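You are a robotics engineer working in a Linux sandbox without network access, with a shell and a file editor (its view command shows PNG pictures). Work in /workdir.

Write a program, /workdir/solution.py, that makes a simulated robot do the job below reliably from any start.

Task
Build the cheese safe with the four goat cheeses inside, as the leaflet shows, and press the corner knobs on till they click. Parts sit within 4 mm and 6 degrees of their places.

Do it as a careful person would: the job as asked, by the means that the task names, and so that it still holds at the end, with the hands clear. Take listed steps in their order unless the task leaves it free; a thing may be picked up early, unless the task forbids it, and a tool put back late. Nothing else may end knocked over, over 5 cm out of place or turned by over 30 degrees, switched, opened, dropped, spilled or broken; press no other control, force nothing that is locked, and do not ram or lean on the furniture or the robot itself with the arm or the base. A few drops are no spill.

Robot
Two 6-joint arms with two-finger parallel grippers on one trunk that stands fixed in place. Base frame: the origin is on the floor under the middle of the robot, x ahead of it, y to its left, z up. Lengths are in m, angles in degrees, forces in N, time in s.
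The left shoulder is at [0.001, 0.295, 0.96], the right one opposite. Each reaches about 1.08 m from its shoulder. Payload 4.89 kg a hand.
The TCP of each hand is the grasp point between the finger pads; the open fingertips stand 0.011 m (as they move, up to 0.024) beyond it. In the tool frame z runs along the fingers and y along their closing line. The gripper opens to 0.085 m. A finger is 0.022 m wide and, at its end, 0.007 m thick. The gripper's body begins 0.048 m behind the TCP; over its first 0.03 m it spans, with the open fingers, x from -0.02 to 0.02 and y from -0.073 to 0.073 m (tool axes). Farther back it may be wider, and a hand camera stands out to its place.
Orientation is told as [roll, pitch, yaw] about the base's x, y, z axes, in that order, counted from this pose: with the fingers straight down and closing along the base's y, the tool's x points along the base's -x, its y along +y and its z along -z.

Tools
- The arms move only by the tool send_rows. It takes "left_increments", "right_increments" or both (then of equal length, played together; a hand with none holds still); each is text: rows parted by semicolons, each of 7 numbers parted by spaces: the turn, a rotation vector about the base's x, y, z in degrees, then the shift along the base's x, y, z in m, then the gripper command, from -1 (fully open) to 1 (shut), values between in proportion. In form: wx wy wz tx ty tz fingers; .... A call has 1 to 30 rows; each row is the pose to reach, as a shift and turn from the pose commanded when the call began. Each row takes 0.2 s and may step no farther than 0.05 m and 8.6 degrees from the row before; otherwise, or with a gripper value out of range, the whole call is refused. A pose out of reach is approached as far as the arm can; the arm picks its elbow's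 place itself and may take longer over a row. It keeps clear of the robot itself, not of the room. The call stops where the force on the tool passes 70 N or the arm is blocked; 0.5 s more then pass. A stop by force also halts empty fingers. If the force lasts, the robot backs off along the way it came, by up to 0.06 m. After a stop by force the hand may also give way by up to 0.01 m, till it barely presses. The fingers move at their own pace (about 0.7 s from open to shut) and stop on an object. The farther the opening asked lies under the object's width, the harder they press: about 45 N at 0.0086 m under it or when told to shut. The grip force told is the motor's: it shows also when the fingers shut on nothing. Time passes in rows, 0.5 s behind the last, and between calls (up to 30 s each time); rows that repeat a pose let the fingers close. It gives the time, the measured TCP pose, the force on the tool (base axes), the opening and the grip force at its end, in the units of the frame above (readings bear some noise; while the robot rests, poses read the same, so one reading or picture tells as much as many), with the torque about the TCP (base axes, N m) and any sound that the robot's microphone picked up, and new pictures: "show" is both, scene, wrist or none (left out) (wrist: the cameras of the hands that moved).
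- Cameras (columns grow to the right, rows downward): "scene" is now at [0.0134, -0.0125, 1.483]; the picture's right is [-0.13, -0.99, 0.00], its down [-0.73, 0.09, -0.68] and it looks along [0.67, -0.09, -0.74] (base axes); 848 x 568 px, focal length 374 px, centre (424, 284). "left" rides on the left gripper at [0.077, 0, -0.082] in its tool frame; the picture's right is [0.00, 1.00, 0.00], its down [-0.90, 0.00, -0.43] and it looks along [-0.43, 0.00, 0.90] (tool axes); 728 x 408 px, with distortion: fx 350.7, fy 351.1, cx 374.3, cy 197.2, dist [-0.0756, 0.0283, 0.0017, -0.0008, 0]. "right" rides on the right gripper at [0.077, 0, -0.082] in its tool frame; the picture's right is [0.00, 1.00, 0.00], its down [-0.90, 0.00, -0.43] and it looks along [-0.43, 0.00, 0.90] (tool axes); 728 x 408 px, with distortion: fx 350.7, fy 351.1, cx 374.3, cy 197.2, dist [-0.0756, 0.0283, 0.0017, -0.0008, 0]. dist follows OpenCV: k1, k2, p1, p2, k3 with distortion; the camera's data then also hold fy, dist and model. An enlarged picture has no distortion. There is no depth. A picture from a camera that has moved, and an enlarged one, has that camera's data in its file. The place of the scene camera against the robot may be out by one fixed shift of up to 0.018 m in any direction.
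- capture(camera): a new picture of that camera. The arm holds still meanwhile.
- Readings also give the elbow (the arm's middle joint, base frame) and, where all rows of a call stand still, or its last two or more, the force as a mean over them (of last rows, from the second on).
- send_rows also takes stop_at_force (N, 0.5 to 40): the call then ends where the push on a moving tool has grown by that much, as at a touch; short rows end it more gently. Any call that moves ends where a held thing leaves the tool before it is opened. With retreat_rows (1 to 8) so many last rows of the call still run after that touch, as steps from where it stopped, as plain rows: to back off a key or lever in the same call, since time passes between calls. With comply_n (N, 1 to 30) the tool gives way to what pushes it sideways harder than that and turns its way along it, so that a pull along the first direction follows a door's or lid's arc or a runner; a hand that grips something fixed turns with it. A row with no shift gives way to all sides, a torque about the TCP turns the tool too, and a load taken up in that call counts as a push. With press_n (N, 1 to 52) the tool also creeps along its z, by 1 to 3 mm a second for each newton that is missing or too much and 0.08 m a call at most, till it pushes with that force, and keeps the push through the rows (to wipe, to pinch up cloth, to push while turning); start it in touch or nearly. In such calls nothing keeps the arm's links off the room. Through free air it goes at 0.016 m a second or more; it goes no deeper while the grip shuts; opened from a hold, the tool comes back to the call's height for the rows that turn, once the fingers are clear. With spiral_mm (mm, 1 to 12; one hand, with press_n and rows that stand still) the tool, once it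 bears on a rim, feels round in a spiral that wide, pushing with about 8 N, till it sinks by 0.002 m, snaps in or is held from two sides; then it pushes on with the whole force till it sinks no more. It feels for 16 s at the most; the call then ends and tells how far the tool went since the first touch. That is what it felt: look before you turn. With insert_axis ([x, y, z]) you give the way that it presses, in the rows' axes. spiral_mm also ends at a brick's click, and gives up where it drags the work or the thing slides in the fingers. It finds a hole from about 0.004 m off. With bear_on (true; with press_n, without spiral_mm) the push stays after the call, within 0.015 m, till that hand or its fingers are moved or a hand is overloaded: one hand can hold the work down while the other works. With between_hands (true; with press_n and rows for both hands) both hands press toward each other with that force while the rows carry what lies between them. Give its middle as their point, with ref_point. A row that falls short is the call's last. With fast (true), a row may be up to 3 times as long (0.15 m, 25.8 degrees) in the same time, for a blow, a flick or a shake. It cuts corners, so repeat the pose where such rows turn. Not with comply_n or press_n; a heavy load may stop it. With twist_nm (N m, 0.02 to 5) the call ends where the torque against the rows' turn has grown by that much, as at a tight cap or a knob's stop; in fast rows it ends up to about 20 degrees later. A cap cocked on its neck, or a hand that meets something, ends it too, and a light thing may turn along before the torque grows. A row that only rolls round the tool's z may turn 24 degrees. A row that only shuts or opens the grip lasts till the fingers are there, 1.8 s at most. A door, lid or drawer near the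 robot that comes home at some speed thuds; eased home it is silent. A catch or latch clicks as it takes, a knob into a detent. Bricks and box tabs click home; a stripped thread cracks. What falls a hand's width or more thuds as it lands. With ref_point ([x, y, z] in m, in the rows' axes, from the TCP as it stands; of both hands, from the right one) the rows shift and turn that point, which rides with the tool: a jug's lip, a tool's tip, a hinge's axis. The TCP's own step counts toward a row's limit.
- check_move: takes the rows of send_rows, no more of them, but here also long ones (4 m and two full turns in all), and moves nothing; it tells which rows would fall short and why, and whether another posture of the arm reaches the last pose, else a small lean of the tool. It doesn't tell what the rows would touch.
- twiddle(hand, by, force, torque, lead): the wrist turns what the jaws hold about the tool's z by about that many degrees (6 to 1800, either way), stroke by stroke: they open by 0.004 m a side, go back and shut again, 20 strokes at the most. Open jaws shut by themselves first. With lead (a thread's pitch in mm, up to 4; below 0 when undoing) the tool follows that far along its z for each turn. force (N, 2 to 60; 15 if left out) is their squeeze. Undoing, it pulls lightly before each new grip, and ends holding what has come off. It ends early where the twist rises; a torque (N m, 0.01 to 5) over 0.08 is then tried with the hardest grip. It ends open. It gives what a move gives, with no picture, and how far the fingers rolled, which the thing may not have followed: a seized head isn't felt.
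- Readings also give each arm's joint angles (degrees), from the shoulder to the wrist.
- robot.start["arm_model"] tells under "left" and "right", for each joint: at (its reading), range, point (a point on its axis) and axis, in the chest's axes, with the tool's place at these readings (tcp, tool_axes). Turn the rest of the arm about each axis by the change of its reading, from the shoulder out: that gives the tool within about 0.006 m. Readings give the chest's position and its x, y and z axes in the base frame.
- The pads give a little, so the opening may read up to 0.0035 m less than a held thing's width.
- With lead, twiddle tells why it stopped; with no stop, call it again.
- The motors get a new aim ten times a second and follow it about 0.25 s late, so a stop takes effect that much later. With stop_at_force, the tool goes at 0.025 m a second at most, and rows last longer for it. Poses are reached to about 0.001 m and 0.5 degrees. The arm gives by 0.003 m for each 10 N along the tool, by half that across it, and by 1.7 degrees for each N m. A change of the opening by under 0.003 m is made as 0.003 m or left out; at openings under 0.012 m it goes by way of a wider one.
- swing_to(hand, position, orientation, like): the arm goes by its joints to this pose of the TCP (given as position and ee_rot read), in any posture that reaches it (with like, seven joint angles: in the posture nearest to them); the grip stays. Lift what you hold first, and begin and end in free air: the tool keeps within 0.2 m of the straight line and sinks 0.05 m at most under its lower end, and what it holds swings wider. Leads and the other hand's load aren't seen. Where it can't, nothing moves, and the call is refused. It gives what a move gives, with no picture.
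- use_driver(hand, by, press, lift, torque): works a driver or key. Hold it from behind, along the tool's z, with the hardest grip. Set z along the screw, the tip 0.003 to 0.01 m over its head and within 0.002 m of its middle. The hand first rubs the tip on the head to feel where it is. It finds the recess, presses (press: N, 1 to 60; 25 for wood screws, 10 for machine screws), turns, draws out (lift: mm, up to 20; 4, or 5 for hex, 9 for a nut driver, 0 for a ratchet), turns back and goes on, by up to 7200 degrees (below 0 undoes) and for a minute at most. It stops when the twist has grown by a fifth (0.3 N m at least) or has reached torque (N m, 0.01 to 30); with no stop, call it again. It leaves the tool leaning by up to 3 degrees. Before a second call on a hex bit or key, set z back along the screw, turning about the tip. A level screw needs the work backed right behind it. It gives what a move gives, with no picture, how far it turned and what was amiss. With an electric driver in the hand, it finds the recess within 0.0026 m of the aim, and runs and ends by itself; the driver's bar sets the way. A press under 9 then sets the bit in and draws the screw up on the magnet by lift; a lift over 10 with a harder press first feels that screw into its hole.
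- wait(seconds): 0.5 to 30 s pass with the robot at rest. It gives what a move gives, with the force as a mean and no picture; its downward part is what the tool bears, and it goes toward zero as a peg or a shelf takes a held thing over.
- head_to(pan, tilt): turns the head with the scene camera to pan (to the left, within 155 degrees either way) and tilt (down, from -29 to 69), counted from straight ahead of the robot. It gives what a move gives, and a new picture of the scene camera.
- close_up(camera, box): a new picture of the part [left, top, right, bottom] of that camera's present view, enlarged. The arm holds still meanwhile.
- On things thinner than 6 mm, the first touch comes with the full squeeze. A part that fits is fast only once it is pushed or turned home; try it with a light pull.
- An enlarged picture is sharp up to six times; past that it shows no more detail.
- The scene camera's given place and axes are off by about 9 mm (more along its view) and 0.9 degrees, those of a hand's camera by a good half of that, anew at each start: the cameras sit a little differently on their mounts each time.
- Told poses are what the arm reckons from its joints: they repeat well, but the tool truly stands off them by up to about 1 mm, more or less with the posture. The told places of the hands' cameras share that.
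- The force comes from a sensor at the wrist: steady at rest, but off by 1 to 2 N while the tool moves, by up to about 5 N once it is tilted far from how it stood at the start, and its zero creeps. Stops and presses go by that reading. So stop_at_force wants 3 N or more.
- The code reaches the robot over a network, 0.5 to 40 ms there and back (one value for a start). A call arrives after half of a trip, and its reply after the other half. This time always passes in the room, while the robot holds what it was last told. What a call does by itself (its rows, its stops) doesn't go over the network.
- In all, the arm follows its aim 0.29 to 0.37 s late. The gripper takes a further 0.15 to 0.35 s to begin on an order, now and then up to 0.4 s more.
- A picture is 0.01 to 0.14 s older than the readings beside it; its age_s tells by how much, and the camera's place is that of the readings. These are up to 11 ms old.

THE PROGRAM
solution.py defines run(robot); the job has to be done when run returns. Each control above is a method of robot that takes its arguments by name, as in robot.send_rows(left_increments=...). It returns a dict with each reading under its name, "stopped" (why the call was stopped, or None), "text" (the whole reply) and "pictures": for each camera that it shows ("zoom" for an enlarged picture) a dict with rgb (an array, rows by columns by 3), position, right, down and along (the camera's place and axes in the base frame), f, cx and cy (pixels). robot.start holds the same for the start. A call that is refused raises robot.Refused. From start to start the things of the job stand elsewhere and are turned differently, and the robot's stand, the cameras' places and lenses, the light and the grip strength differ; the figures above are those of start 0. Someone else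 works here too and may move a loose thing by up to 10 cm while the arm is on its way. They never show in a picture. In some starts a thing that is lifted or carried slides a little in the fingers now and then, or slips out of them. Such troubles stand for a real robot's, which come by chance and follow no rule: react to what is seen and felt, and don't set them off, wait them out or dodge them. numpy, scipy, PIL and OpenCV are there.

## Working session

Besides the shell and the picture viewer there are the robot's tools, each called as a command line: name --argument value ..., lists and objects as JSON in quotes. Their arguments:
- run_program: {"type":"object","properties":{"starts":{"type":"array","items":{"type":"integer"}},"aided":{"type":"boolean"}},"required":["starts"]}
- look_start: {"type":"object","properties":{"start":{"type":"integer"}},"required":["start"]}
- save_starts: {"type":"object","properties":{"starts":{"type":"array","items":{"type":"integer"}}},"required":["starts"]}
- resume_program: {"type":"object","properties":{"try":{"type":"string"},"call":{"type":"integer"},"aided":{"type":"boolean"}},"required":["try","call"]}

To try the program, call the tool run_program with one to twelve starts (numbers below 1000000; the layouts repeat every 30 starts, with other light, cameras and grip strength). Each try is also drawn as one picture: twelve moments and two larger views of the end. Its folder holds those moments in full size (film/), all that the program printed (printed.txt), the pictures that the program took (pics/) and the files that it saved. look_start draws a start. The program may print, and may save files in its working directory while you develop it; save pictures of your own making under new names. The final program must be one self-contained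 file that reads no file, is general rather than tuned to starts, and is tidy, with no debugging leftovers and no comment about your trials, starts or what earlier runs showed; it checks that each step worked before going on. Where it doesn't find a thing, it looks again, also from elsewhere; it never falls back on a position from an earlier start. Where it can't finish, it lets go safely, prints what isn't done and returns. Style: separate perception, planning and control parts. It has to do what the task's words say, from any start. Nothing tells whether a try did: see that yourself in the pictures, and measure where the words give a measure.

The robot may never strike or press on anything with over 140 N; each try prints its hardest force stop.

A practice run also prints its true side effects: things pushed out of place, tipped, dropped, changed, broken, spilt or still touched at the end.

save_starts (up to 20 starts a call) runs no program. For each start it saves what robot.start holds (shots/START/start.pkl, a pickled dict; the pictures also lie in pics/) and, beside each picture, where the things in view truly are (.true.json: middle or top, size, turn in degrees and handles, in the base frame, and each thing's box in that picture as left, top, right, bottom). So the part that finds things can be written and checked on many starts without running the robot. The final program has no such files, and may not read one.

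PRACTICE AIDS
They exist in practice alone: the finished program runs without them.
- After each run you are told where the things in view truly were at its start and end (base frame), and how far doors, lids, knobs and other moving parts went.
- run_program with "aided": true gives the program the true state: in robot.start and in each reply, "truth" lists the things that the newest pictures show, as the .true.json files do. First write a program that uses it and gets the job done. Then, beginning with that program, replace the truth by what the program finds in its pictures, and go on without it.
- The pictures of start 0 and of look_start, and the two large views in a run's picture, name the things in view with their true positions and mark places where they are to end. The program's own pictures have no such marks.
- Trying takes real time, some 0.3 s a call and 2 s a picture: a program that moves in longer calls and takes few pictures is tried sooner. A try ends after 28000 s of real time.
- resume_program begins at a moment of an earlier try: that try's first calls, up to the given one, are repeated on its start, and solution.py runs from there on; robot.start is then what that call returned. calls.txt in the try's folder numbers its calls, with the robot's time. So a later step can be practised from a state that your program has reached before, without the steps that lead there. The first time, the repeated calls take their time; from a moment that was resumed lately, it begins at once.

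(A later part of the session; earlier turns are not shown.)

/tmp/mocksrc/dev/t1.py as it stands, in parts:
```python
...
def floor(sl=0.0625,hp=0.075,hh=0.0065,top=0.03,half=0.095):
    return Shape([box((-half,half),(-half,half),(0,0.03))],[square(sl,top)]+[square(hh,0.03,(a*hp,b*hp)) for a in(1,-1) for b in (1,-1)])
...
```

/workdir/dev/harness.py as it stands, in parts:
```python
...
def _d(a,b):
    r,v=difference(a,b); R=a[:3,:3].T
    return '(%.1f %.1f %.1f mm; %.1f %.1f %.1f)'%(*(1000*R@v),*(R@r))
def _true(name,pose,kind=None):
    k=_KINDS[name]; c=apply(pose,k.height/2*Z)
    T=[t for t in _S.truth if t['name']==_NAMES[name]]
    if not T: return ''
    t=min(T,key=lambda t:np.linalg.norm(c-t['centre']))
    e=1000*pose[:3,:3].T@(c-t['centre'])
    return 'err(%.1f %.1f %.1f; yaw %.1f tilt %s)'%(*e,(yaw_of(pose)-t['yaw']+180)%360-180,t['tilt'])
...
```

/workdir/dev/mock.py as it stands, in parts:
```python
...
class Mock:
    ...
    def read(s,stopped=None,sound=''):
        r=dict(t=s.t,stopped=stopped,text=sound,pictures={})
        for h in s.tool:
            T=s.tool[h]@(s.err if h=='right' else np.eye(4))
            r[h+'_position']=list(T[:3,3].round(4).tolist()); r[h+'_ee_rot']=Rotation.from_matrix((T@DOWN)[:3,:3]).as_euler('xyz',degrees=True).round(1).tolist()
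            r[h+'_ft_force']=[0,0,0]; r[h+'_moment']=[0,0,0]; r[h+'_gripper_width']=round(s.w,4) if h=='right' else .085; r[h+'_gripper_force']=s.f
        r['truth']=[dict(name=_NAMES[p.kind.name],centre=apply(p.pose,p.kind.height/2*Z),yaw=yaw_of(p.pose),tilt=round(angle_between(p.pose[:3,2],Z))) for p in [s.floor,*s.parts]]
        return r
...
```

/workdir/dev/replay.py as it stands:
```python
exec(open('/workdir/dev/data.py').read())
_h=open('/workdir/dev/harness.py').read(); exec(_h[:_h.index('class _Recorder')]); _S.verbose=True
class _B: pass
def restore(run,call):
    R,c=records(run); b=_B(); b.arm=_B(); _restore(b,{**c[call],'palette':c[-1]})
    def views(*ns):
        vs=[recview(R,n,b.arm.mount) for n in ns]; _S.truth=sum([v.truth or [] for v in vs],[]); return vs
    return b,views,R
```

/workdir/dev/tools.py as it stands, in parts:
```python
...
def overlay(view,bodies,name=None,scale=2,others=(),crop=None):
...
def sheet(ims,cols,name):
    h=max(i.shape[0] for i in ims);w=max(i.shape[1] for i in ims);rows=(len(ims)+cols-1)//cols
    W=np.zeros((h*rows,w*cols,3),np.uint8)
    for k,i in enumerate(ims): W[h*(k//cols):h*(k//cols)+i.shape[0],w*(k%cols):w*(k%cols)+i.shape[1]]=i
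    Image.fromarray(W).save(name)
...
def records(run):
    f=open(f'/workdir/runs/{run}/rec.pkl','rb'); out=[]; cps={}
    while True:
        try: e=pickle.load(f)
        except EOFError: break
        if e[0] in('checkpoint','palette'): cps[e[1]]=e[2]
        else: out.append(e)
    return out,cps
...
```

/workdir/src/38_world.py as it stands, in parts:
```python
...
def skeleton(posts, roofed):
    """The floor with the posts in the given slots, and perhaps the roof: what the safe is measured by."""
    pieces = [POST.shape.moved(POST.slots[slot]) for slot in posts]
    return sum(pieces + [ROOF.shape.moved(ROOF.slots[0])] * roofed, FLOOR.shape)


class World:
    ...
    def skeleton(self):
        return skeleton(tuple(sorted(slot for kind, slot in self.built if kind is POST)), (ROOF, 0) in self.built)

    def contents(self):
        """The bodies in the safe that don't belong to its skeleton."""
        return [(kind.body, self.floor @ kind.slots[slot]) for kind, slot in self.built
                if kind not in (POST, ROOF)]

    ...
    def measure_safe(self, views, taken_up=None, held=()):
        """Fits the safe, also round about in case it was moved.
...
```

run_program --starts '[427,429,402,415,407,410]' --aided true

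```text
start 427: the program ran to its end; ended at 385 s after 188 calls; force stops 0; side effects: none; picture: runs/030_start427/film.png
truly, at the start (base frame, m): cheese safe floor middle [0.805, -0.268, 0.757], turned -44.0 degrees; drying rack middle [0.664, 0.016, 0.776], turned -44.0 degrees; goat cheese middle [0.84, -0.448, 0.753], turned -44.0 degrees; goat cheese middle [0.897, -0.504, 0.753], turned -44.0 degrees; goat cheese middle [0.954, -0.56, 0.753], turned -44.0 degrees; goat cheese middle [1.011, -0.616, 0.753], turned -44.0 degrees; grooved post middle [0.885, -0.395, 0.82], turned -44.0 degrees; grooved post middle [0.924, -0.433, 0.82], turned -44.0 degrees; grooved post middle [0.927, -0.352, 0.82], turned -44.0 degrees; grooved post middle [0.966, -0.39, 0.82], turned -44.0 degrees; gauze panel middle [0.463, -0.021, 0.801], turned 46.0 degrees; gauze panel middle [0.503, -0.06, 0.801], turned 46.0 degrees; gauze panel middle [0.543, -0.099, 0.801], turned 46.0 degrees; front panel middle [0.587, -0.142, 0.801], turned 46.0 degrees; safe roof middle [1.084, -0.47, 0.762], turned -44.0 degrees; corner knob middle [0.59, -0.21, 0.753], turned -44.0 degrees
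truly, at the end (base frame, m): cheese safe floor middle [0.805, -0.268, 0.757], turned -44.0 degrees; drying rack middle [0.806, -0.269, 0.806], turned -44.0 degrees; goat cheese middle [0.804, -0.223, 0.794], turned -55.0 degrees; goat cheese middle [0.806, -0.315, 0.794], turned -28.0 degrees; goat cheese middle [0.852, -0.267, 0.794], turned -44.0 degrees; goat cheese middle [0.758, -0.269, 0.794], turned -44.0 degrees; grooved post middle [0.912, -0.267, 0.831], turned 136.0 degrees; grooved post middle [0.699, -0.27, 0.831], turned -44.0 degrees; grooved post middle [0.807, -0.375, 0.831], turned 46.0 degrees; grooved post middle [0.804, -0.162, 0.831], turned -135.0 degrees; gauze panel middle [0.752, -0.216, 0.831], turned 45.0 degrees; gauze panel middle [0.857, -0.215, 0.831], turned 136.0 degrees; gauze panel middle [0.86, -0.321, 0.831], turned 46.0 degrees; front panel middle [0.75, -0.326, 0.831], turned -44.0 degrees; safe roof middle [1.084, -0.47, 0.762], turned -44.0 degrees; corner knob middle [0.59, -0.21, 0.753], turned -44.0 degrees
mount (-4.7 1.5 8.9 mm; 0.4 0.4 0.2) q 0.89 floor [ 0.8059 -0.268   0.7424] err(0.6 -0.6 0.4; yaw 89.8 tilt 0)
found {'rack': 1, 'chees': 4, 'post': 4, 'gauze': 3, 'front': 1, 'roof': 1, 'knob': 4}
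Trying again: the cheese has slipped out of the fingers.
BUMP gauze panel 0.004855681452350121
practice stop _Done
end: calls 188 t 384.5 cpu 83

start 429: the program ran to its end; ended at 423 s after 213 calls; force stops 0; side effects: none; picture: runs/030_start429/film.png
truly, at the start (base frame, m): cheese safe floor middle [0.823, -0.269, 0.757], turned -46.0 degrees; drying rack middle [0.688, 0.019, 0.776], turned -46.0 degrees; goat cheese middle [0.853, -0.45, 0.753], turned -46.0 degrees; goat cheese middle [0.909, -0.507, 0.753], turned -46.0 degrees; goat cheese middle [0.965, -0.564, 0.753], turned -46.0 degrees; goat cheese middle [1.021, -0.621, 0.753], turned -46.0 degrees; grooved post middle [0.899, -0.397, 0.82], turned -46.0 degrees; grooved post middle [0.938, -0.436, 0.82], turned -46.0 degrees; grooved post middle [0.942, -0.355, 0.82], turned -46.0 degrees; grooved post middle [0.981, -0.394, 0.82], turned -46.0 degrees; gauze panel middle [0.486, -0.014, 0.801], turned 44.0 degrees; gauze panel middle [0.526, -0.054, 0.801], turned 44.0 degrees; gauze panel middle [0.565, -0.094, 0.801], turned 44.0 degrees; front panel middle [0.607, -0.137, 0.801], turned 44.0 degrees; safe roof middle [1.097, -0.477, 0.762], turned -46.0 degrees; corner knob middle [0.61, -0.205, 0.753], turned -46.0 degrees
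truly, at the end (base frame, m): cheese safe floor middle [0.823, -0.269, 0.757], turned -46.0 degrees; drying rack middle [0.824, -0.269, 0.806], turned -46.0 degrees; goat cheese middle [0.869, -0.269, 0.794], turned -64.0 degrees; goat cheese middle [0.823, -0.316, 0.794], turned -16.0 degrees; goat cheese middle [0.824, -0.222, 0.794], turned -78.0 degrees; goat cheese middle [0.777, -0.269, 0.794], turned -28.0 degrees; grooved post middle [0.929, -0.27, 0.831], turned 135.0 degrees; grooved post middle [0.717, -0.268, 0.831], turned -46.0 degrees; grooved post middle [0.822, -0.375, 0.831], turned 44.0 degrees; grooved post middle [0.824, -0.163, 0.831], turned -136.0 degrees; gauze panel middle [0.877, -0.217, 0.831], turned -45.0 degrees; gauze panel middle [0.77, -0.215, 0.831], turned 44.0 degrees; gauze panel middle [0.876, -0.323, 0.831], turned 44.0 degrees; front panel middle [0.765, -0.324, 0.831], turned -46.0 degrees; safe roof middle [1.097, -0.477, 0.762], turned -46.0 degrees; corner knob middle [0.61, -0.205, 0.753], turned -46.0 degrees
mount (6.8 4.6 -12.2 mm; 0.1 -0.2 -0.0) q 0.87 floor [ 0.8236 -0.2688  0.7417] err(0.5 -0.3 -0.3; yaw 90.4 tilt 0)
found {'rack': 1, 'chees': 4, 'post': 4, 'gauze': 3, 'front': 1, 'roof': 1, 'knob': 4}
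Trying again: the cheese has slipped out of the fingers.
Trying again: the cheese has slipped out of the fingers.
Trying again: the cheese has slipped out of the fingers.
BUMP front panel -0.004006569820676564
practice stop _Done
end: calls 213 t 422.9 cpu 90

start 402: the program ran to its end; ended at 339 s after 161 calls; force stops 0; side effects: none; picture: runs/030_start402/film.png
truly, at the start (base frame, m): cheese safe floor middle [0.816, -0.263, 0.757], turned -45.0 degrees; drying rack middle [0.676, 0.023, 0.776], turned -45.0 degrees; goat cheese middle [0.848, -0.443, 0.753], turned -45.0 degrees; goat cheese middle [0.905, -0.499, 0.753], turned -45.0 degrees; goat cheese middle [0.962, -0.556, 0.753], turned -45.0 degrees; goat cheese middle [1.019, -0.612, 0.753], turned -45.0 degrees; grooved post middle [0.894, -0.39, 0.82], turned -45.0 degrees; grooved post middle [0.933, -0.428, 0.82], turned -45.0 degrees; grooved post middle [0.936, -0.347, 0.82], turned -45.0 degrees; grooved post middle [0.975, -0.386, 0.82], turned -45.0 degrees; gauze panel middle [0.475, -0.013, 0.801], turned 45.0 degrees; gauze panel middle [0.515, -0.052, 0.801], turned 45.0 degrees; gauze panel middle [0.555, -0.092, 0.801], turned 45.0 degrees; front panel middle [0.598, -0.135, 0.801], turned 45.0 degrees; safe roof middle [1.093, -0.467, 0.762], turned -45.0 degrees; corner knob middle [0.601, -0.202, 0.753], turned -45.0 degrees
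truly, at the end (base frame, m): cheese safe floor middle [0.816, -0.263, 0.757], turned -45.0 degrees; drying rack middle [0.816, -0.262, 0.806], turned -45.0 degrees; goat cheese middle [0.816, -0.217, 0.794], turned -28.0 degrees; goat cheese middle [0.816, -0.31, 0.794], turned -29.0 degrees; goat cheese middle [0.862, -0.263, 0.794], turned -28.0 degrees; goat cheese middle [0.77, -0.264, 0.794], turned -28.0 degrees; grooved post middle [0.922, -0.262, 0.831], turned 135.0 degrees; grooved post middle [0.815, -0.157, 0.831], turned -135.0 degrees; grooved post middle [0.71, -0.263, 0.831], turned -44.0 degrees; grooved post middle [0.817, -0.369, 0.831], turned 45.0 degrees; gauze panel middle [0.762, -0.21, 0.831], turned 45.0 degrees; gauze panel middle [0.869, -0.316, 0.831], turned 46.0 degrees; gauze panel middle [0.868, -0.21, 0.831], turned -45.0 degrees; front panel middle [0.76, -0.32, 0.831], turned -45.0 degrees; safe roof middle [1.093, -0.467, 0.762], turned -45.0 degrees; corner knob middle [0.601, -0.203, 0.753], turned -45.0 degrees
mount (4.2 3.7 -2.6 mm; 0.0 0.1 -0.2) q 0.89 floor [ 0.8157 -0.2632  0.7419] err(-0.4 0.1 -0.1; yaw 90.3 tilt 0)
found {'rack': 1, 'chees': 4, 'post': 4, 'gauze': 3, 'front': 1, 'roof': 1, 'knob': 4}
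BUMP gauze panel 0.00683154490408356
BUMP front panel 0.005002411712379708
practice stop _Done
end: calls 161 t 339.3 cpu 70

start 415: the program ran to its end; ended at 331 s after 145 calls; force stops 0; side effects: none; picture: runs/030_start415/film.png
truly, at the start (base frame, m): cheese safe floor middle [0.829, -0.267, 0.757], turned -45.0 degrees; drying rack middle [0.691, 0.019, 0.776], turned -45.0 degrees; goat cheese middle [0.861, -0.448, 0.753], turned -45.0 degrees; goat cheese middle [0.917, -0.504, 0.753], turned -45.0 degrees; goat cheese middle [0.974, -0.561, 0.753], turned -45.0 degrees; goat cheese middle [1.03, -0.617, 0.753], turned -45.0 degrees; grooved post middle [0.906, -0.395, 0.82], turned -45.0 degrees; grooved post middle [0.945, -0.433, 0.82], turned -45.0 degrees; grooved post middle [0.949, -0.352, 0.82], turned -45.0 degrees; grooved post middle [0.988, -0.391, 0.82], turned -45.0 degrees; gauze panel middle [0.489, -0.016, 0.801], turned 45.0 degrees; gauze panel middle [0.529, -0.055, 0.801], turned 45.0 degrees; gauze panel middle [0.569, -0.095, 0.801], turned 45.0 degrees; front panel middle [0.612, -0.138, 0.801], turned 45.0 degrees; safe roof middle [1.105, -0.472, 0.762], turned -45.0 degrees; corner knob middle [0.614, -0.206, 0.753], turned -45.0 degrees
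truly, at the end (base frame, m): cheese safe floor middle [0.829, -0.267, 0.757], turned -45.0 degrees; drying rack middle [0.828, -0.267, 0.806], turned -45.0 degrees; goat cheese middle [0.829, -0.22, 0.794], turned -45.0 degrees; goat cheese middle [0.829, -0.314, 0.794], turned -29.0 degrees; goat cheese middle [0.874, -0.268, 0.794], turned -45.0 degrees; goat cheese middle [0.78, -0.267, 0.794], turned -44.0 degrees; grooved post middle [0.935, -0.267, 0.831], turned 135.0 degrees; grooved post middle [0.829, -0.161, 0.831], turned -135.0 degrees; grooved post middle [0.829, -0.373, 0.831], turned 44.0 degrees; grooved post middle [0.723, -0.267, 0.831], turned -44.0 degrees; gauze panel middle [0.881, -0.214, 0.831], turned 135.0 degrees; gauze panel middle [0.882, -0.32, 0.831], turned 45.0 degrees; gauze panel middle [0.776, -0.214, 0.831], turned 45.0 degrees; front panel middle [0.773, -0.324, 0.831], turned -45.0 degrees; safe roof middle [1.104, -0.472, 0.762], turned -45.0 degrees; corner knob middle [0.614, -0.206, 0.753], turned -45.0 degrees
mount (0.2 -4.8 3.6 mm; 0.2 -0.1 -0.3) q 0.88 floor [ 0.8283 -0.2666  0.7417] err(-0.2 0.7 -0.3; yaw 90.0 tilt 0)
found {'rack': 1, 'chees': 4, 'post': 4, 'gauze': 3, 'front': 1, 'roof': 1, 'knob': 4}
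BUMP gauze panel -0.00424609775315427
BUMP gauze panel 0.004528065559704541
practice stop _Done
end: calls 145 t 330.6 cpu 68

start 407: the program ran to its end; ended at 342 s after 168 calls; force stops 0; side effects: none; picture: runs/030_start407/film.png
truly, at the start (base frame, m): cheese safe floor middle [0.814, -0.274, 0.757], turned -44.0 degrees; drying rack middle [0.673, 0.011, 0.776], turned -44.0 degrees; goat cheese middle [0.847, -0.454, 0.753], turned -44.0 degrees; goat cheese middle [0.905, -0.51, 0.753], turned -44.0 degrees; goat cheese middle [0.962, -0.566, 0.753], turned -44.0 degrees; goat cheese middle [1.019, -0.622, 0.753], turned -44.0 degrees; grooved post middle [0.893, -0.4, 0.82], turned -44.0 degrees; grooved post middle [0.932, -0.439, 0.82], turned -44.0 degrees; grooved post middle [0.935, -0.357, 0.82], turned -44.0 degrees; grooved post middle [0.974, -0.396, 0.82], turned -44.0 degrees; gauze panel middle [0.472, -0.025, 0.801], turned 46.0 degrees; gauze panel middle [0.512, -0.065, 0.801], turned 46.0 degrees; gauze panel middle [0.552, -0.104, 0.801], turned 46.0 degrees; front panel middle [0.595, -0.146, 0.801], turned 46.0 degrees; safe roof middle [1.092, -0.476, 0.762], turned -44.0 degrees; corner knob middle [0.599, -0.214, 0.753], turned -44.0 degrees
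truly, at the end (base frame, m): cheese safe floor middle [0.814, -0.274, 0.757], turned -44.0 degrees; drying rack middle [0.814, -0.274, 0.806], turned -44.0 degrees; goat cheese middle [0.813, -0.227, 0.794], turned -44.0 degrees; goat cheese middle [0.815, -0.321, 0.794], turned -28.0 degrees; goat cheese middle [0.861, -0.273, 0.794], turned -29.0 degrees; goat cheese middle [0.768, -0.275, 0.794], turned -28.0 degrees; grooved post middle [0.92, -0.273, 0.831], turned 135.0 degrees; grooved post middle [0.815, -0.38, 0.831], turned 46.0 degrees; grooved post middle [0.813, -0.168, 0.831], turned -134.0 degrees; grooved post middle [0.708, -0.275, 0.831], turned -45.0 degrees; gauze panel middle [0.867, -0.326, 0.831], turned 46.0 degrees; gauze panel middle [0.866, -0.22, 0.831], turned -44.0 degrees; gauze panel middle [0.761, -0.221, 0.831], turned 46.0 degrees; front panel middle [0.758, -0.331, 0.831], turned -44.0 degrees; safe roof middle [1.092, -0.476, 0.762], turned -44.0 degrees; corner knob middle [0.599, -0.214, 0.753], turned -44.0 degrees
mount (0.1 -2.6 -3.3 mm; 0.0 0.2 -0.4) q 0.87 floor [ 0.8136 -0.2733  0.7421] err(0.3 0.8 0.1; yaw 89.6 tilt 0)
found {'rack': 1, 'chees': 4, 'post': 4, 'gauze': 3, 'front': 1, 'roof': 1, 'knob': 4}
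BUMP gauze panel 0.004505096845605288
BUMP gauze panel 0.00717237758924353
practice stop _Done
end: calls 168 t 341.8 cpu 66

start 410: the program ran to its end; ended at 351 s after 170 calls; force stops 0; side effects: none; picture: runs/030_start410/film.png
truly, at the start (base frame, m): cheese safe floor middle [0.807, -0.272, 0.757], turned -44.0 degrees; drying rack middle [0.667, 0.013, 0.776], turned -44.0 degrees; goat cheese middle [0.841, -0.452, 0.753], turned -44.0 degrees; goat cheese middle [0.898, -0.508, 0.753], turned -44.0 degrees; goat cheese middle [0.955, -0.564, 0.753], turned -44.0 degrees; goat cheese middle [1.012, -0.62, 0.753], turned -44.0 degrees; grooved post middle [0.886, -0.398, 0.82], turned -44.0 degrees; grooved post middle [0.925, -0.437, 0.82], turned -44.0 degrees; grooved post middle [0.928, -0.356, 0.82], turned -44.0 degrees; grooved post middle [0.967, -0.394, 0.82], turned -44.0 degrees; gauze panel middle [0.465, -0.024, 0.801], turned 46.0 degrees; gauze panel middle [0.505, -0.063, 0.801], turned 46.0 degrees; gauze panel middle [0.545, -0.102, 0.801], turned 46.0 degrees; front panel middle [0.589, -0.145, 0.801], turned 46.0 degrees; safe roof middle [1.085, -0.474, 0.762], turned -44.0 degrees; corner knob middle [0.592, -0.213, 0.753], turned -44.0 degrees
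truly, at the end (base frame, m): cheese safe floor middle [0.807, -0.272, 0.757], turned -44.0 degrees; drying rack middle [0.807, -0.272, 0.806], turned -44.0 degrees; goat cheese middle [0.807, -0.225, 0.794], turned -41.0 degrees; goat cheese middle [0.808, -0.318, 0.794], turned -28.0 degrees; goat cheese middle [0.854, -0.272, 0.794], turned -45.0 degrees; goat cheese middle [0.76, -0.273, 0.794], turned -42.0 degrees; grooved post middle [0.913, -0.271, 0.831], turned 135.0 degrees; grooved post middle [0.808, -0.378, 0.831], turned 45.0 degrees; grooved post middle [0.806, -0.166, 0.831], turned -134.0 degrees; grooved post middle [0.701, -0.273, 0.831], turned -44.0 degrees; gauze panel middle [0.86, -0.218, 0.831], turned -44.0 degrees; gauze panel middle [0.861, -0.324, 0.831], turned 45.0 degrees; gauze panel middle [0.754, -0.219, 0.831], turned 46.0 degrees; front panel middle [0.752, -0.329, 0.831], turned -44.0 degrees; safe roof middle [1.085, -0.474, 0.762], turned -44.0 degrees; corner knob middle [0.592, -0.213, 0.753], turned -44.0 degrees
mount (1.1 -4.0 -3.1 mm; -0.1 0.6 0.1) q 0.89 floor [ 0.8069 -0.2713  0.7419] err(0.4 0.6 -0.1; yaw 89.6 tilt 0)
found {'rack': 1, 'chees': 4, 'post': 4, 'gauze': 3, 'front': 1, 'roof': 1, 'knob': 4}
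BUMP gauze panel 0.005594137431209337
BUMP gauze panel -0.00765144356069491
BUMP front panel -0.0068427982948836945
practice stop _Done
end: calls 170 t 350.9 cpu 74
```

```bash
cd /workdir && for s in 427 402 410; do echo == $s; grep "FAKE\|BUMP\| held \(post\|gauze\|front\)\|gap \(post\|gauze\|front\)\|pressed\|MISHAP" runs/030_start$s/log.txt | awk '/gap/{printf " g%s",$NF; next} {printf "\n%s",$0}' | sed 's/; yaw.* tilt [0-9]*)/)/; s/vs grip//' | cut -c1-190; echo; done; grep -h "gap post\|gap gauze\|gap front" runs/030_*/log.txt | grep "(0, 0)" | awk '{print $NF}' | sort -n | tr '\n' ' '
```

```text
== 427

 MISHAP the cheese has slipped out of the fingers
FAKE 0.4 7.5 5.1
 held post q 0.88/1107 [0.87 0.9 ] [609. 498.]  (-11.0 0.3 -6.5 mm; 0.2 5.4 -0.0) err(0.3 -0.2 1.7) g0.0203
 held post q 0.85/1104 [0.84 0.87] [609. 495.]  (-0.1 0.2 -0.5 mm; 0.0 0.2 0.0) err(0.3 0.1 0.7) g0.02 g0.0183 g0.0201 g0.02 g0.001
FAKE 2.2 1.2 -0.4
 held post q 0.83/971 [0.79 0.9 ] [590. 381.]  (2.3 -0.1 -0.7 mm; -0.2 -0.2 -0.2) err(-0.2 0.2 1.1) g0.0011
FAKE 2.3 11.4 -0.1
 held post q 0.93/1287 [0.91 0.95] [555. 732.]  (2.1 -0.6 -11.6 mm; -0.3 -0.1 0.1) err(0.3 -0.3 0.6) g0.001
FAKE -1.0 8.6 3.1
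 held post q 0.89/1317 [0.87 0.92] [747. 570.]  (7.7 0.5 -10.4 mm; 0.2 -3.6 0.2) err(-0.9 0.2 0.1) g-0.0001
FAKE -2.6 4.6 3.1
 held gauze panel q 0.86/2707 [0.87 0.85] [1199. 1508.]  (-8.7 -0.1 -9.0 mm; -0.0 2.9 -0.0) err(1.1 0.2 1.5)
BUMP gauze panel 0.004855681452350121 g0.1333
 held gauze panel q 0.84/2625 [0.85 0.83] [1125. 1500.]  (10.0 0.3 1.4 mm; 0.2 -5.3 0.1) err(0.5 0.4 0.9)
 held gauze panel q 0.79/2331 [0.75 0.82] [1125. 1206.]  (0.0 0.0 -0.1 mm; -0.0 -0.1 -0.1) err(0.2 -0.3 1.2) g0.0007
FAKE -2.2 11.1 4.9
 held gauze panel q 0.85/2781 [0.83 0.87] [1217. 1565.]  (-11.4 -0.1 -9.9 mm; -0.1 4.9 0.0) err(0.1 0.2 1.3) g0.0005
FAKE -0.1 3.3 -2.1
 held gauze panel q 0.92/2403 [0.85 0.98] [1222. 1181.]  (3.5 -0.6 -2.7 mm; -0.2 -2.0 -0.2) err(0.1 -0.6 1.0) g0.0
FAKE -1.9 4.6 -5.2
 held front panel q 0.82/2576 [0.75 0.9 ] [1331. 1245.]  (7.7 0.6 -3.8 mm; 0.2 -4.8 0.1) err(0.6 5.8 0.8) g0.0005

== 402

FAKE -2.8 1.7 -3.8
 held post q 0.87/1089 [0.91 0.8 ] [720. 369.]  (-5.2 -0.1 -3.3 mm; -0.0 3.0 -0.1) err(-1.3 0.1 -1.3) g-0.0006
FAKE -0.3 6.3 -4.8
 held post q 0.93/1513 [0.9  0.97] [865. 648.]  (-9.6 0.3 -6.3 mm; 0.1 4.2 0.2) err(-0.1 0.2 -0.0) g0.0002
FAKE -0.2 9.3 -2.5
 held post q 0.93/1071 [0.9  0.97] [549. 522.]  (5.2 0.8 -9.6 mm; 0.3 -2.2 -0.1) err(1.2 0.1 0.2) g-0.0004
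FAKE -0.5 2.3 -0.5
 held post q 0.89/1084 [0.84 0.97] [646. 438.]  (-0.8 -0.1 -1.8 mm; -0.1 -0.1 0.2) err(-0.5 -0.0 1.2) g0.0003
FAKE 3.0 6.4 1.7
 held gauze panel q 0.89/2338 [0.82 0.97] [1235. 1103.]  (4.1 0.3 -15.7 mm; 0.0 -0.9 -0.0) err(-0.1 -0.2 1.5)
 held gauze panel q 0.94/2343 [0.94 0.94] [1225. 1119.]  (-0.1 -0.4 -0.8 mm; -0.1 0.1 0.0) err(-0.8 -0.4 0.7)
BUMP gauze panel 0.00683154490408356 g0.1347
 held gauze panel q 0.96/1946 [0.93 0.98] [ 864. 1082.]  (11.1 -0.1 0.9 mm; -0.1 -5.5 0.0) err(0.5 0.2 0.6)
 held gauze panel q 0.90/1971 [0.79 0.98] [ 861. 1110.]  (0.2 -0.4 0.1 mm; -0.1 -0.1 -0.1) err(0.2 -0.1 0.2) g0.0006
FAKE -2.2 10.1 0.3
 held gauze panel q 0.90/2486 [0.98 0.83] [1175. 1312.]  (-2.9 0.1 -8.9 mm; -0.1 0.4 0.1) err(-0.1 0.5 1.2) g0.0012
FAKE 0.3 5.2 0.7
 held gauze panel q 0.91/2582 [0.95 0.87] [1201. 1382.]  (-1.0 -0.0 -4.6 mm; -0.1 0.7 0.1) err(-1.0 0.0 0.9) g0.0006
FAKE -0.5 6.9 -2.9
 held front panel q 0.85/2401 [0.86 0.85] [1278. 1123.]  (5.2 0.3 -11.5 mm; 0.0 -2.5 0.0) err(0.5 4.5 0.5)
 held front panel q 0.89/2388 [0.9  0.89] [1271. 1118.]  (0.4 -0.4 -0.1 mm; -0.1 -0.1 -0.1) err(0.2 5.2 0.4)
BUMP front panel 0.005002411712379708 g0.0016
  pressed front panel 0.0011

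== 410

FAKE 0.8 0.6 0.9
 held post q 0.90/1224 [0.86 0.95] [768. 456.]  (2.0 0.0 -2.0 mm; 0.1 -1.2 -0.0) err(-0.4 -0.3 1.0) g0.0009
FAKE 0.1 6.3 -1.8
 held post q 0.91/854 [0.88 0.97] [587. 267.]  (0.2 3.4 -5.7 mm; 1.2 -0.1 -0.0) err(-0.4 -0.0 0.5) g0.001
FAKE -0.8 6.0 0.6
 held post q 0.92/1053 [0.87 0.98] [501. 552.]  (0.5 -2.2 -6.3 mm; -0.8 -0.3 0.2) err(-0.3 0.6 -0.1) g-0.0005
FAKE 2.3 8.0 0.1
 held post q 0.90/1302 [0.87 0.95] [789. 513.]  (0.5 -0.7 -7.4 mm; 0.3 -0.1 0.0) err(0.5 1.0 0.6) g0.0007
FAKE 0.7 11.7 4.7
 held gauze panel q 0.88/1925 [0.96 0.84] [ 700. 1225.]  (8.7 -0.4 -11.8 mm; -0.1 -5.0 0.1) err(-0.0 -0.9 -0.3)
BUMP gauze panel 0.005594137431209337 g0.1327
 held gauze panel q 0.89/2013 [0.88 0.9 ] [ 813. 1200.]  (11.0 0.2 1.8 mm; 0.0 -5.7 -0.1) err(-0.3 0.1 0.3)
 held gauze panel q 0.89/2022 [0.96 0.85] [ 813. 1209.]  (0.1 0.1 -0.0 mm; 0.0 -0.2 0.0) err(0.8 0.0 0.5) g0.0
FAKE 2.7 10.9 1.4
 held gauze panel q 0.86/1862 [0.9  0.83] [ 687. 1174.]  (0.5 -0.2 -11.6 mm; -0.0 -1.4 0.1) err(0.3 -0.0 0.5)
BUMP gauze panel -0.00765144356069491 g0.1325
 held gauze panel q 0.88/1808 [0.93 0.85] [ 630. 1179.]  (-12.0 0.0 1.9 mm; -0.0 6.2 0.0) err(0.8 -0.0 0.6)
 held gauze panel q 0.87/1795 [0.93 0.83] [ 625. 1170.]  (-0.5 0.1 -0.1 mm; 0.0 0.2 -0.1) err(0.5 -0.3 0.7) g0.0003
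FAKE -2.5 6.4 -3.0
 held gauze panel q 0.95/1609 [0.91 0.98] [676. 933.]  (3.3 0.0 -6.4 mm; 0.0 -2.9 -0.1) err(-0.2 -0.0 0.6) g0.0003
FAKE 1.4 8.2 0.2
 held front panel q 0.88/1769 [0.88 0.89] [794. 975.]  (0.4 0.4 -8.5 mm; 0.1 0.2 0.0) err(0.2 5.2 -0.3)
BUMP front panel -0.0068427982948836945 g0.1332
 held front panel q 0.85/1887 [0.84 0.86] [896. 991.]  (-10.1 0.0 1.5 mm; -0.0 5.5 -0.0) err(0.0 5.2 0.9)
 held front panel q 0.89/1868 [0.91 0.88] [901. 968.]  (-0.3 -0.2 0.0 mm; -0.0 0.1 -0.0) err(-0.4 5.8 -0.3) g0.0002

-0.0014 -0.0011 -0.0008 -0.0006 -0.0005 -0.0004 -0.0003 -0.0001 0.0 0.0 0.0001 0.0001 0.0002 0.0002 0.0002 0.0002 0.0003 0.0003 0.0003 0.0003 0.0005 0.0005 0.0005 0.0005 0.0006 0.0006 0.0006 0.0007 0.0007 0.0007 0.0007 0.0007 0.0007 0.0008 0.0008 0.0008 0.0009 0.0009 0.001 0.001 0.001 0.0011 0.0011 0.0012 0.0016 0.0022 0.0195 0.0197 0.02 0.0201 0.0203 0.1303 0.1325 0.1327 0.1332 0.1333 0.1347 
```

```bash
cd /workdir && for f in runs/030_*/log.txt runs/026_*/log.txt runs/029_*/log.txt; do grep -B3 -A0 "gap post (0, 0) 0.0[12]" <(grep -v "   #" $f) | grep "held\|safe\|gap post (0, 0)" | sed "s|^|${f:5:12} |" | cut -c1-175; done | head -60
```

```text
030_start407  held post q 0.89/902 [0.86 0.97] [638. 264.] vs grip (-0.3 -9.4 -6.4 mm; -5.3 0.2 -0.0) err(-0.9 -0.3 0.9; yaw -0.5 tilt 0)
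030_start407  safe q 0.60/1138 err(-1.1 2.7 -0.1; yaw -0.4 tilt 0) part vs seat (-0.2 -3.6 31.4 mm; -0.5 0.2 -0.2)
030_start407   gap post (0, 0) 0.0201
030_start407  held post q 0.86/892 [0.81 0.97] [634. 258.] vs grip (-0.0 -0.1 -0.3 mm; -0.2 0.0 -0.0) err(-1.1 0.8 0.9; yaw -0.6 tilt 0)
030_start407  safe q 0.61/1105 err(-1.2 2.7 -0.1; yaw -0.4 tilt 0) part vs seat (-0.2 -2.0 30.4 mm; -0.1 0.1 -0.2)
030_start407   gap post (0, 0) 0.0195
030_start427  held post q 0.88/1107 [0.87 0.9 ] [609. 498.] vs grip (-11.0 0.3 -6.5 mm; 0.2 5.4 -0.0) err(0.3 -0.2 1.7; yaw -0.4 tilt 0)
030_start427  safe q 0.84/1116 err(0.7 1.8 0.2; yaw -0.2 tilt 0) part vs seat (-0.3 -0.1 32.1 mm; 0.4 0.1 -0.2)
030_start427   gap post (0, 0) 0.0203
030_start427  held post q 0.85/1104 [0.84 0.87] [609. 495.] vs grip (-0.1 0.2 -0.5 mm; 0.0 0.2 0.0) err(0.3 0.1 0.7; yaw -0.5 tilt 0)
030_start427  safe q 0.74/1265 err(0.3 1.6 0.0; yaw -0.2 tilt 0) part vs seat (0.8 0.1 31.3 mm; 0.0 0.0 -0.3)
030_start427   gap post (0, 0) 0.02
030_start429  held post q 0.95/1059 [0.91 0.98] [459. 600.] vs grip (0.2 -5.3 -1.9 mm; -2.6 -0.2 0.1) err(-0.1 0.1 0.3; yaw -0.4 tilt 0)
030_start429  safe q 0.96/1143 err(0.4 -0.5 -0.5; yaw 0.4 tilt 0) part vs seat (0.2 -1.6 31.4 mm; -0.4 -0.3 0.2)
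030_start429   gap post (0, 0) 0.0197
026_start407  held post q 0.87/633 vs grip (0.2 -0.7 0.5 mm; -0.5 -0.0 -0.0) 
026_start407  safe q 0.60/1102  part vs seat (-0.4 -3.0 31.7 mm; -0.4 0.2 -0.1)
026_start407   gap post (0, 0) 0.0198
026_start416  held post q 0.72/531 vs grip (-0.3 0.1 -0.3 mm; 0.2 0.5 -0.0) 
026_start416  safe q 0.94/939  part vs seat (-2.0 0.5 31.0 mm; 0.4 0.7 0.1)
026_start416   gap post (0, 0) 0.0196
```

```bash
cd /workdir && grep -n "FAKE 0.4" runs/030_start427/log.txt | head -1; awk '/FAKE 0.4 7.5/{p=1} p{print; n++} n>32{exit}' runs/030_start427/log.txt | cut -c1-230
```

```text
257:FAKE 0.4 7.5 5.1
FAKE 0.4 7.5 5.1
   #89 181.6 send_rows n21  [0.8074, -0.3753, 0.9184] [0.2, -5.3, 45.6] F [-0.1, 1.4, -0.4] M [-0.19, 0.0, -0.03] w 0.02 31.3  
   #90 capture
   #91 close_up
 held post q 0.88/1107 [0.87 0.9 ] [609. 498.] vs grip (-11.0 0.3 -6.5 mm; 0.2 5.4 -0.0) err(0.3 -0.2 1.7; yaw -0.4 tilt 0)
 safe q 0.84/1116 err(0.7 1.8 0.2; yaw -0.2 tilt 0) part vs seat (-0.3 -0.1 32.1 mm; 0.4 0.1 -0.2)
   #92 184.9 send_rows n2 {'stop_at_force': 8} [0.8068, -0.375, 0.9066] [-0.3, -5.6, 45.6] F [-0.2, 0.9, 0.9] M [-0.08, -0.04, -0.02] w 0.02 31.7 stopped in row 2 (right hand): the force on the tool changed by as much as was asked
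  gap post (0, 0) 0.0203
   #93 185.9 send_rows n1  [0.8067, -0.3749, 0.9126] [-0.3, -5.6, 45.6] F [-0.7, 0.6, -1.0] M [-0.07, -0.13, -0.04] w 0.02 31.9  
   #94 187.0 send_rows n2  [0.8067, -0.3742, 0.9179] [-0.2, -5.6, 45.6] F [-0.7, 0.1, -1.2] M [-0.01, -0.12, -0.05] w 0.02 32.4  
   #95 capture
   #96 close_up
 held post q 0.85/1104 [0.84 0.87] [609. 495.] vs grip (-0.1 0.2 -0.5 mm; 0.0 0.2 0.0) err(0.3 0.1 0.7; yaw -0.5 tilt 0)
 safe q 0.74/1265 err(0.3 1.6 0.0; yaw -0.2 tilt 0) part vs seat (0.8 0.1 31.3 mm; 0.0 0.0 -0.3)
   #97 190.4 send_rows n2 {'stop_at_force': 8} [0.8059, -0.3742, 0.9066] [-0.3, -5.6, 45.6] F [-0.8, 0.7, 1.4] M [-0.07, -0.03, -0.01] w 0.02 31.6 stopped in row 2 (right hand): the force on the tool changed by as much as was aske
  gap post (0, 0) 0.02
   #98 191.3 send_rows n1  [0.8063, -0.3742, 0.9127] [-0.3, -5.6, 45.6] F [-0.3, 0.8, -1.3] M [-0.09, -0.07, -0.04] w 0.02 31.8  
   #99 192.9 send_rows n2 {'stop_at_force': 8} [0.8069, -0.3758, 0.9049] [0.0, -5.4, 46.1] F [-2.3, 1.1, 0.4] M [-0.04, 0.12, -0.05] w 0.02 31.7 stopped in row 2 (right hand): the force on the tool changed by as much as was asked;
  gap post (1.5, 0) 0.0183
   #100 193.8 send_rows n1  [0.8075, -0.3759, 0.911] [-0.3, -5.6, 46.1] F [-0.4, 0.8, -1.4] M [-0.08, -0.08, -0.05] w 0.02 31.5  
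   #101 195.2 send_rows n2 {'stop_at_force': 8} [0.805, -0.3738, 0.9067] [-0.3, -5.6, 46.1] F [0.0, 0.3, 0.4] M [-0.02, -0.03, -0.02] w 0.02 32.0 stopped in row 2 (right hand): the force on the tool changed by as much as was asked
  gap post (-1.5, 0) 0.0201
   #102 196.1 send_rows n1  [0.8053, -0.3737, 0.9128] [-0.3, -5.6, 46.1] F [-0.6, 0.2, -1.2] M [-0.03, -0.12, -0.02] w 0.02 31.6  
   #103 197.6 send_rows n2 {'stop_at_force': 8} [0.8071, -0.3741, 0.9066] [-0.3, -5.6, 45.6] F [-0.4, 0.6, 1.3] M [-0.08, -0.08, -0.02] w 0.02 31.7 stopped in row 2 (right hand): the force on the tool changed by as much as was ask
  gap post (0, 1.5) 0.02
   #104 198.5 send_rows n1  [0.8072, -0.3741, 0.9125] [-0.3, -5.6, 45.6] F [-0.3, 0.5, -1.0] M [-0.06, -0.06, -0.05] w 0.02 32.0  
   #105 200.8 send_rows n2 {'stop_at_force': 8} [0.8055, -0.3755, 0.8876] [-0.3, -5.6, 45.6] F [-0.7, 0.7, 0.7] M [-0.06, -0.12, -0.02] w 0.02 32.1 stopped in row 2 (right hand): the force on the tool changed by as much as was ask
  gap post (0, -1.5) 0.001
   #106 203.0 send_rows n5  [0.799, -0.3817, 0.9697] [-0.3, -5.6, 45.6] F [-0.8, 0.2, -0.3] M [-0.04, -0.14, -0.03] w 0.0364 0.2  
   #107 capture
 placed post 1 q 0.93/408 (-0.3 -0.0 -0.1 mm; -0.0 -0.1 -0.4) err(1.9 0.7 0.3; yaw -0.3 tilt 0)
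   #108 204.6 send_rows n4  [0.7675, -0.2789, 1.0423] [-0.1, -0.2, 16.0] F [-0.7, 0.2, -0.6] M [0.0, -0.12, -0.03] w 0.0852 0.1  
   #109 capture
```

```bash
cd /workdir && grep -n "safe q 0.60" -B4 runs/030_start407/log.txt | cut -c1-120 | head -8; grep "== call" runs/030_start407/log.txt | sed -n 5,8p; cat > /tmp/d.py <<'EOF'
exec(open('/workdir/dev/replay.py').read())
ims=[]
for run in ('030_start407','030_start427'):
    R,c=records(run); n=[i for i,e in enumerate(R) if e[0]=='close_up'][0]; k=max(k for k in c if 0<k<n)
    b,views,R=restore(run,k); w=b.world; v,=views(n-1); F0=w.floor.copy()
    print('before',_true('floor',F0))
    f=w.measure_safe([v]); print(run,f.quality,_d(F0,f.pose),_true('floor',f.pose))
    ims+= [overlay(v,[(w.skeleton(),p)],others=w.contents(),scale=2,crop=(100,0,640,408)) for p in (F0,f.pose)]
sheet(ims,2,'/tmp/a.png')
EOF
python /tmp/d.py
```

```text
238-   #80 174.0 send_rows n18  [0.7056, -0.2761, 0.9169] [0.0, -14.4, 45.5] F [0.5, 0.3, 0.5] M [-0.08, 0.06, 0.01] w 0
239-   #81 capture
240-   #82 close_up
241- held post q 0.89/902 [0.86 0.97] [638. 264.] vs grip (-0.3 -9.4 -6.4 mm; -5.3 0.2 -0.0) err(-0.9 -0.3 0.9; yaw -0.5
242: safe q 0.60/1138 err(-1.1 2.7 -0.1; yaw -0.4 tilt 0) part vs seat (-0.2 -3.6 31.4 mm; -0.5 0.2 -0.2)
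== call 55 t 114 cpu 33 built 4
== call 65 t 138 cpu 39 built 5
== call 75 t 160 cpu 44 built 6
== call 98 t 194 cpu 50 built 7
before err(-1.2 0.2 0.1; yaw -0.4 tilt 0)
030_start407 0.9473684210526315 (0.5 0.1 -0.0 mm; -0.0 -0.0 0.0) err(-0.7 0.3 0.1; yaw -0.4 tilt 0)
before err(1.2 1.0 0.4; yaw -0.3 tilt 0)
030_start427 0.7974137931034483 (-0.5 0.9 -0.3 mm; 0.1 -0.0 0.0) err(0.7 1.8 0.1; yaw -0.2 tilt 0)
```

View /tmp/a.png

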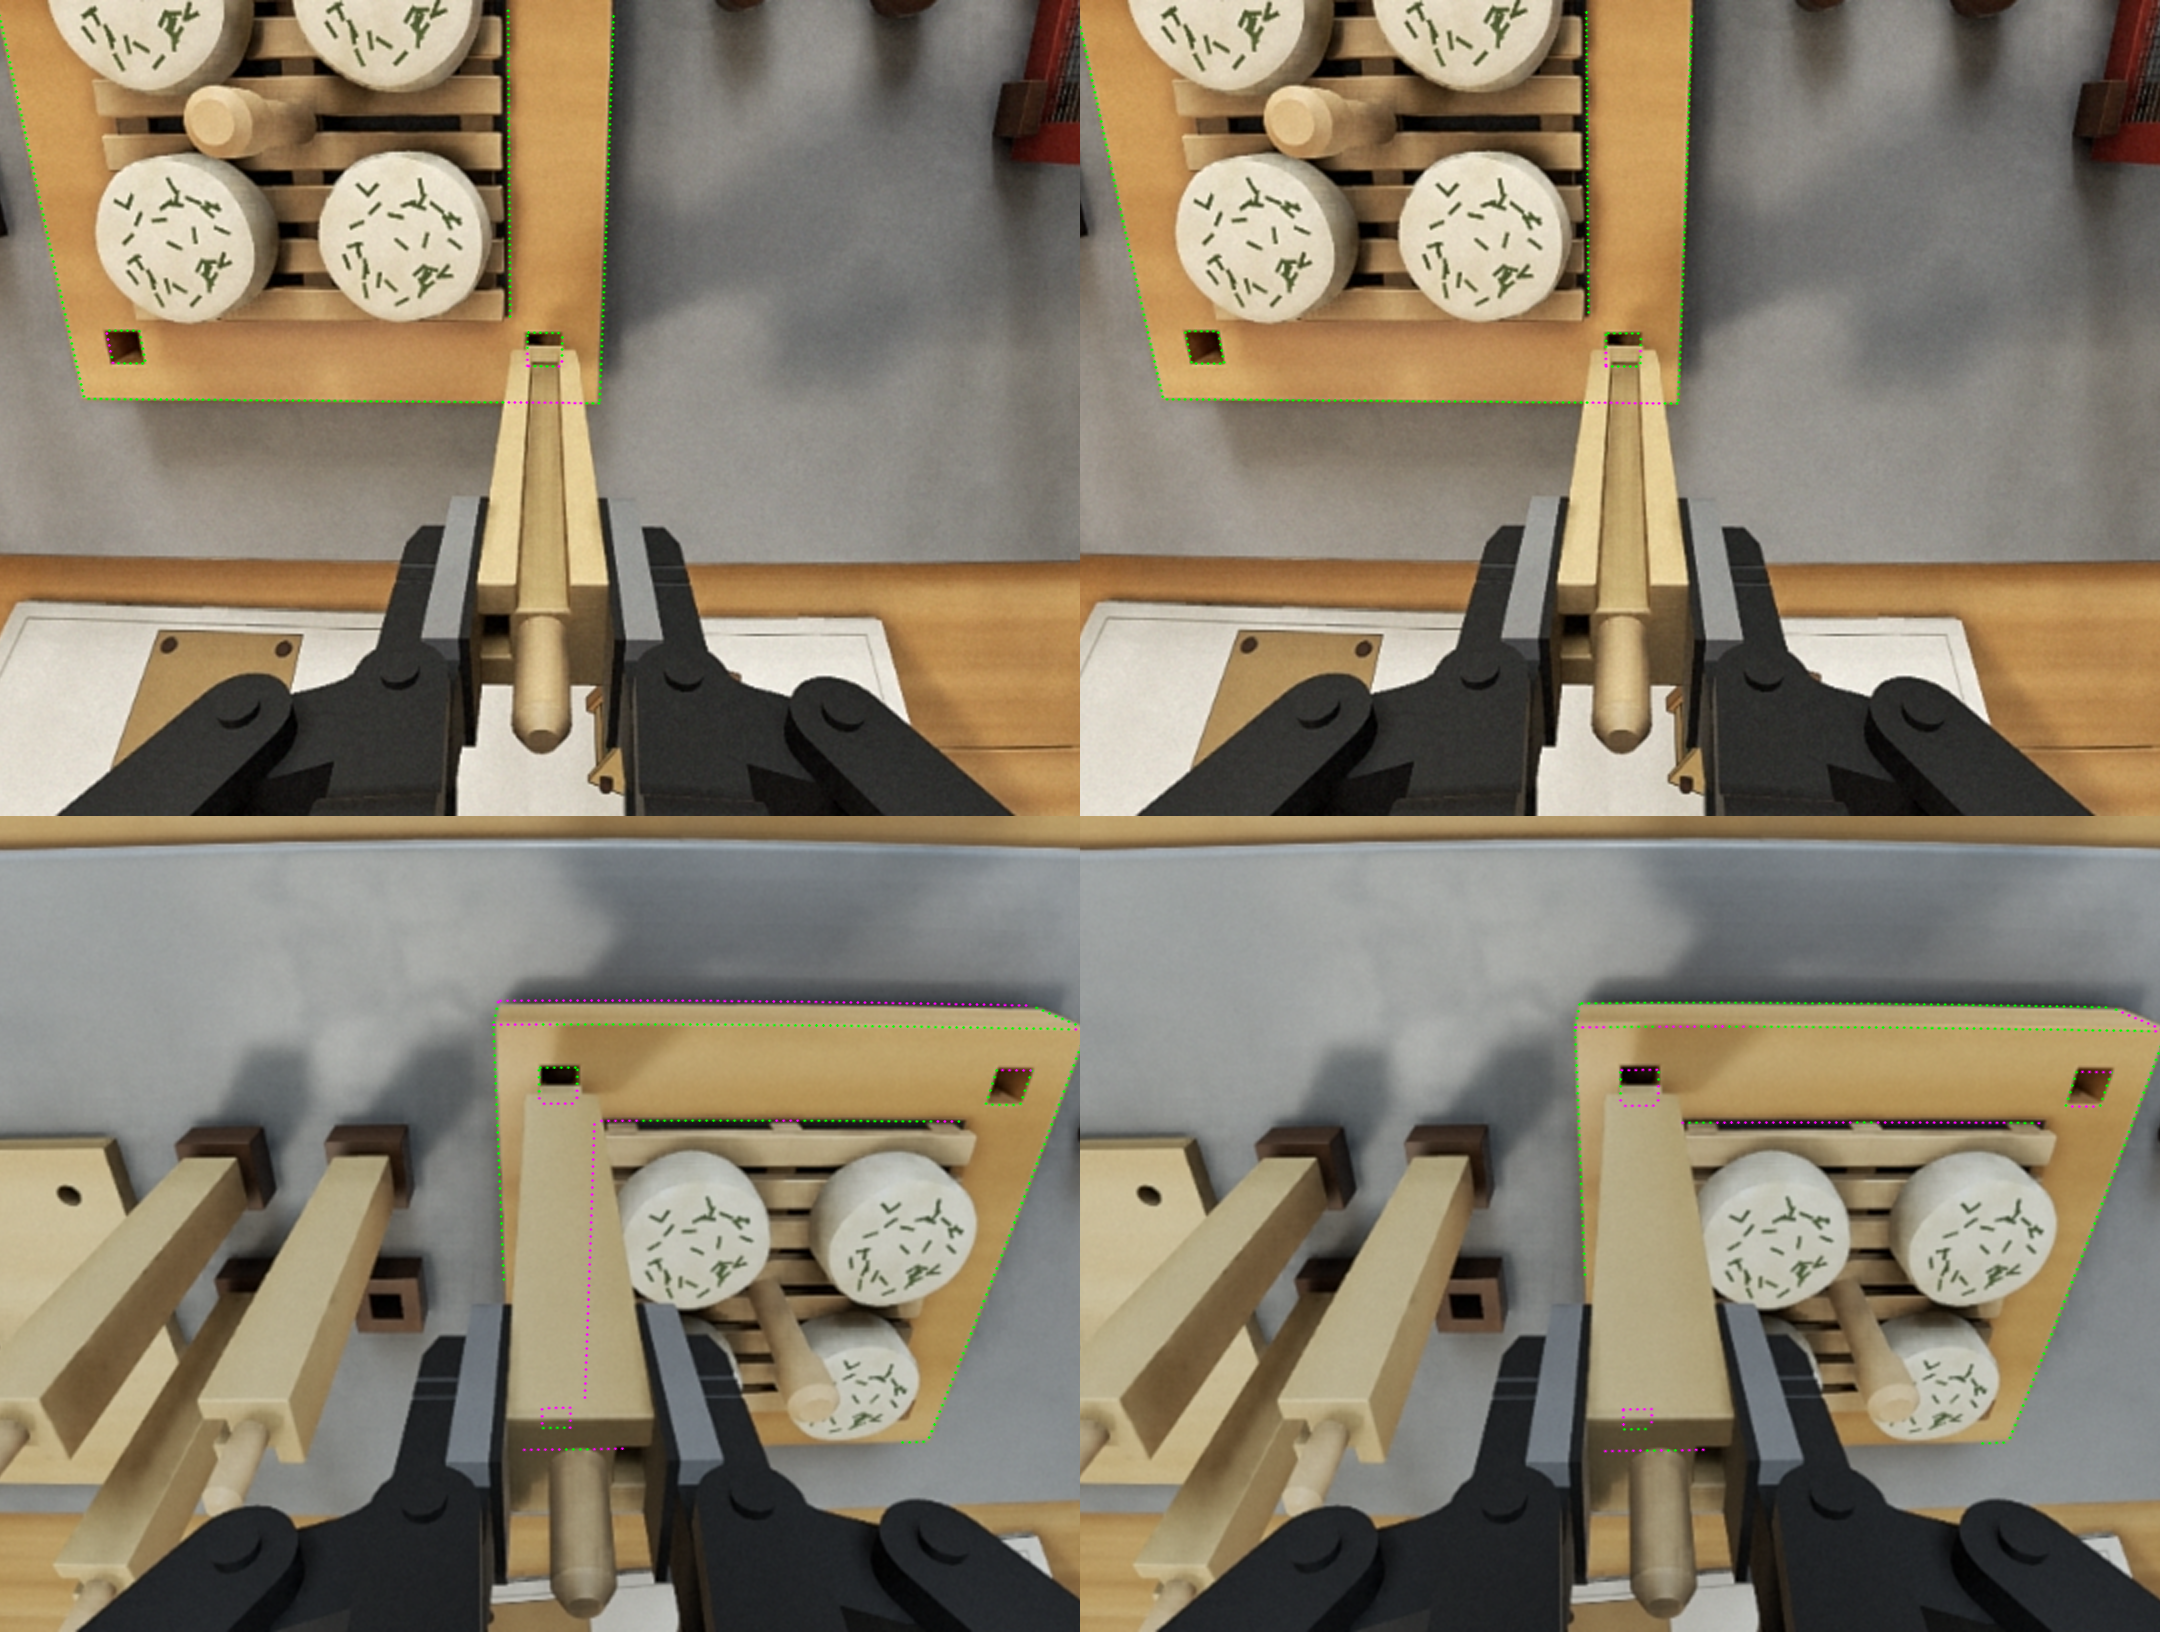

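```bash
cd /workdir && cat > /tmp/d.py <<'EOF'
exec(open('/workdir/dev/replay.py').read())
ims=[]
for run,k,n in (('030_start407',75,81),):
    b,views,R=restore(run,k); w=b.world; v,=views(n); F0=w.floor.copy()
    print('before',_true('floor',F0))
    f=w.measure_safe([v]); print(run,f.quality,_d(F0,f.pose),_true('floor',f.pose))
    ims+= [overlay(v,[(w.skeleton(),p)],others=w.contents(),scale=2,crop=(140,0,640,300)) for p in (F0,f.pose)]
sheet(ims,2,'/tmp/a.png')
EOF
python /tmp/d.py
```

```text
before err(-0.7 0.4 0.1; yaw -0.4 tilt 0)
030_start407 0.4753521126760563 (-0.5 2.3 -0.1 mm; 0.0 0.0 0.1) err(-1.2 2.7 -0.0; yaw -0.3 tilt 0)
```

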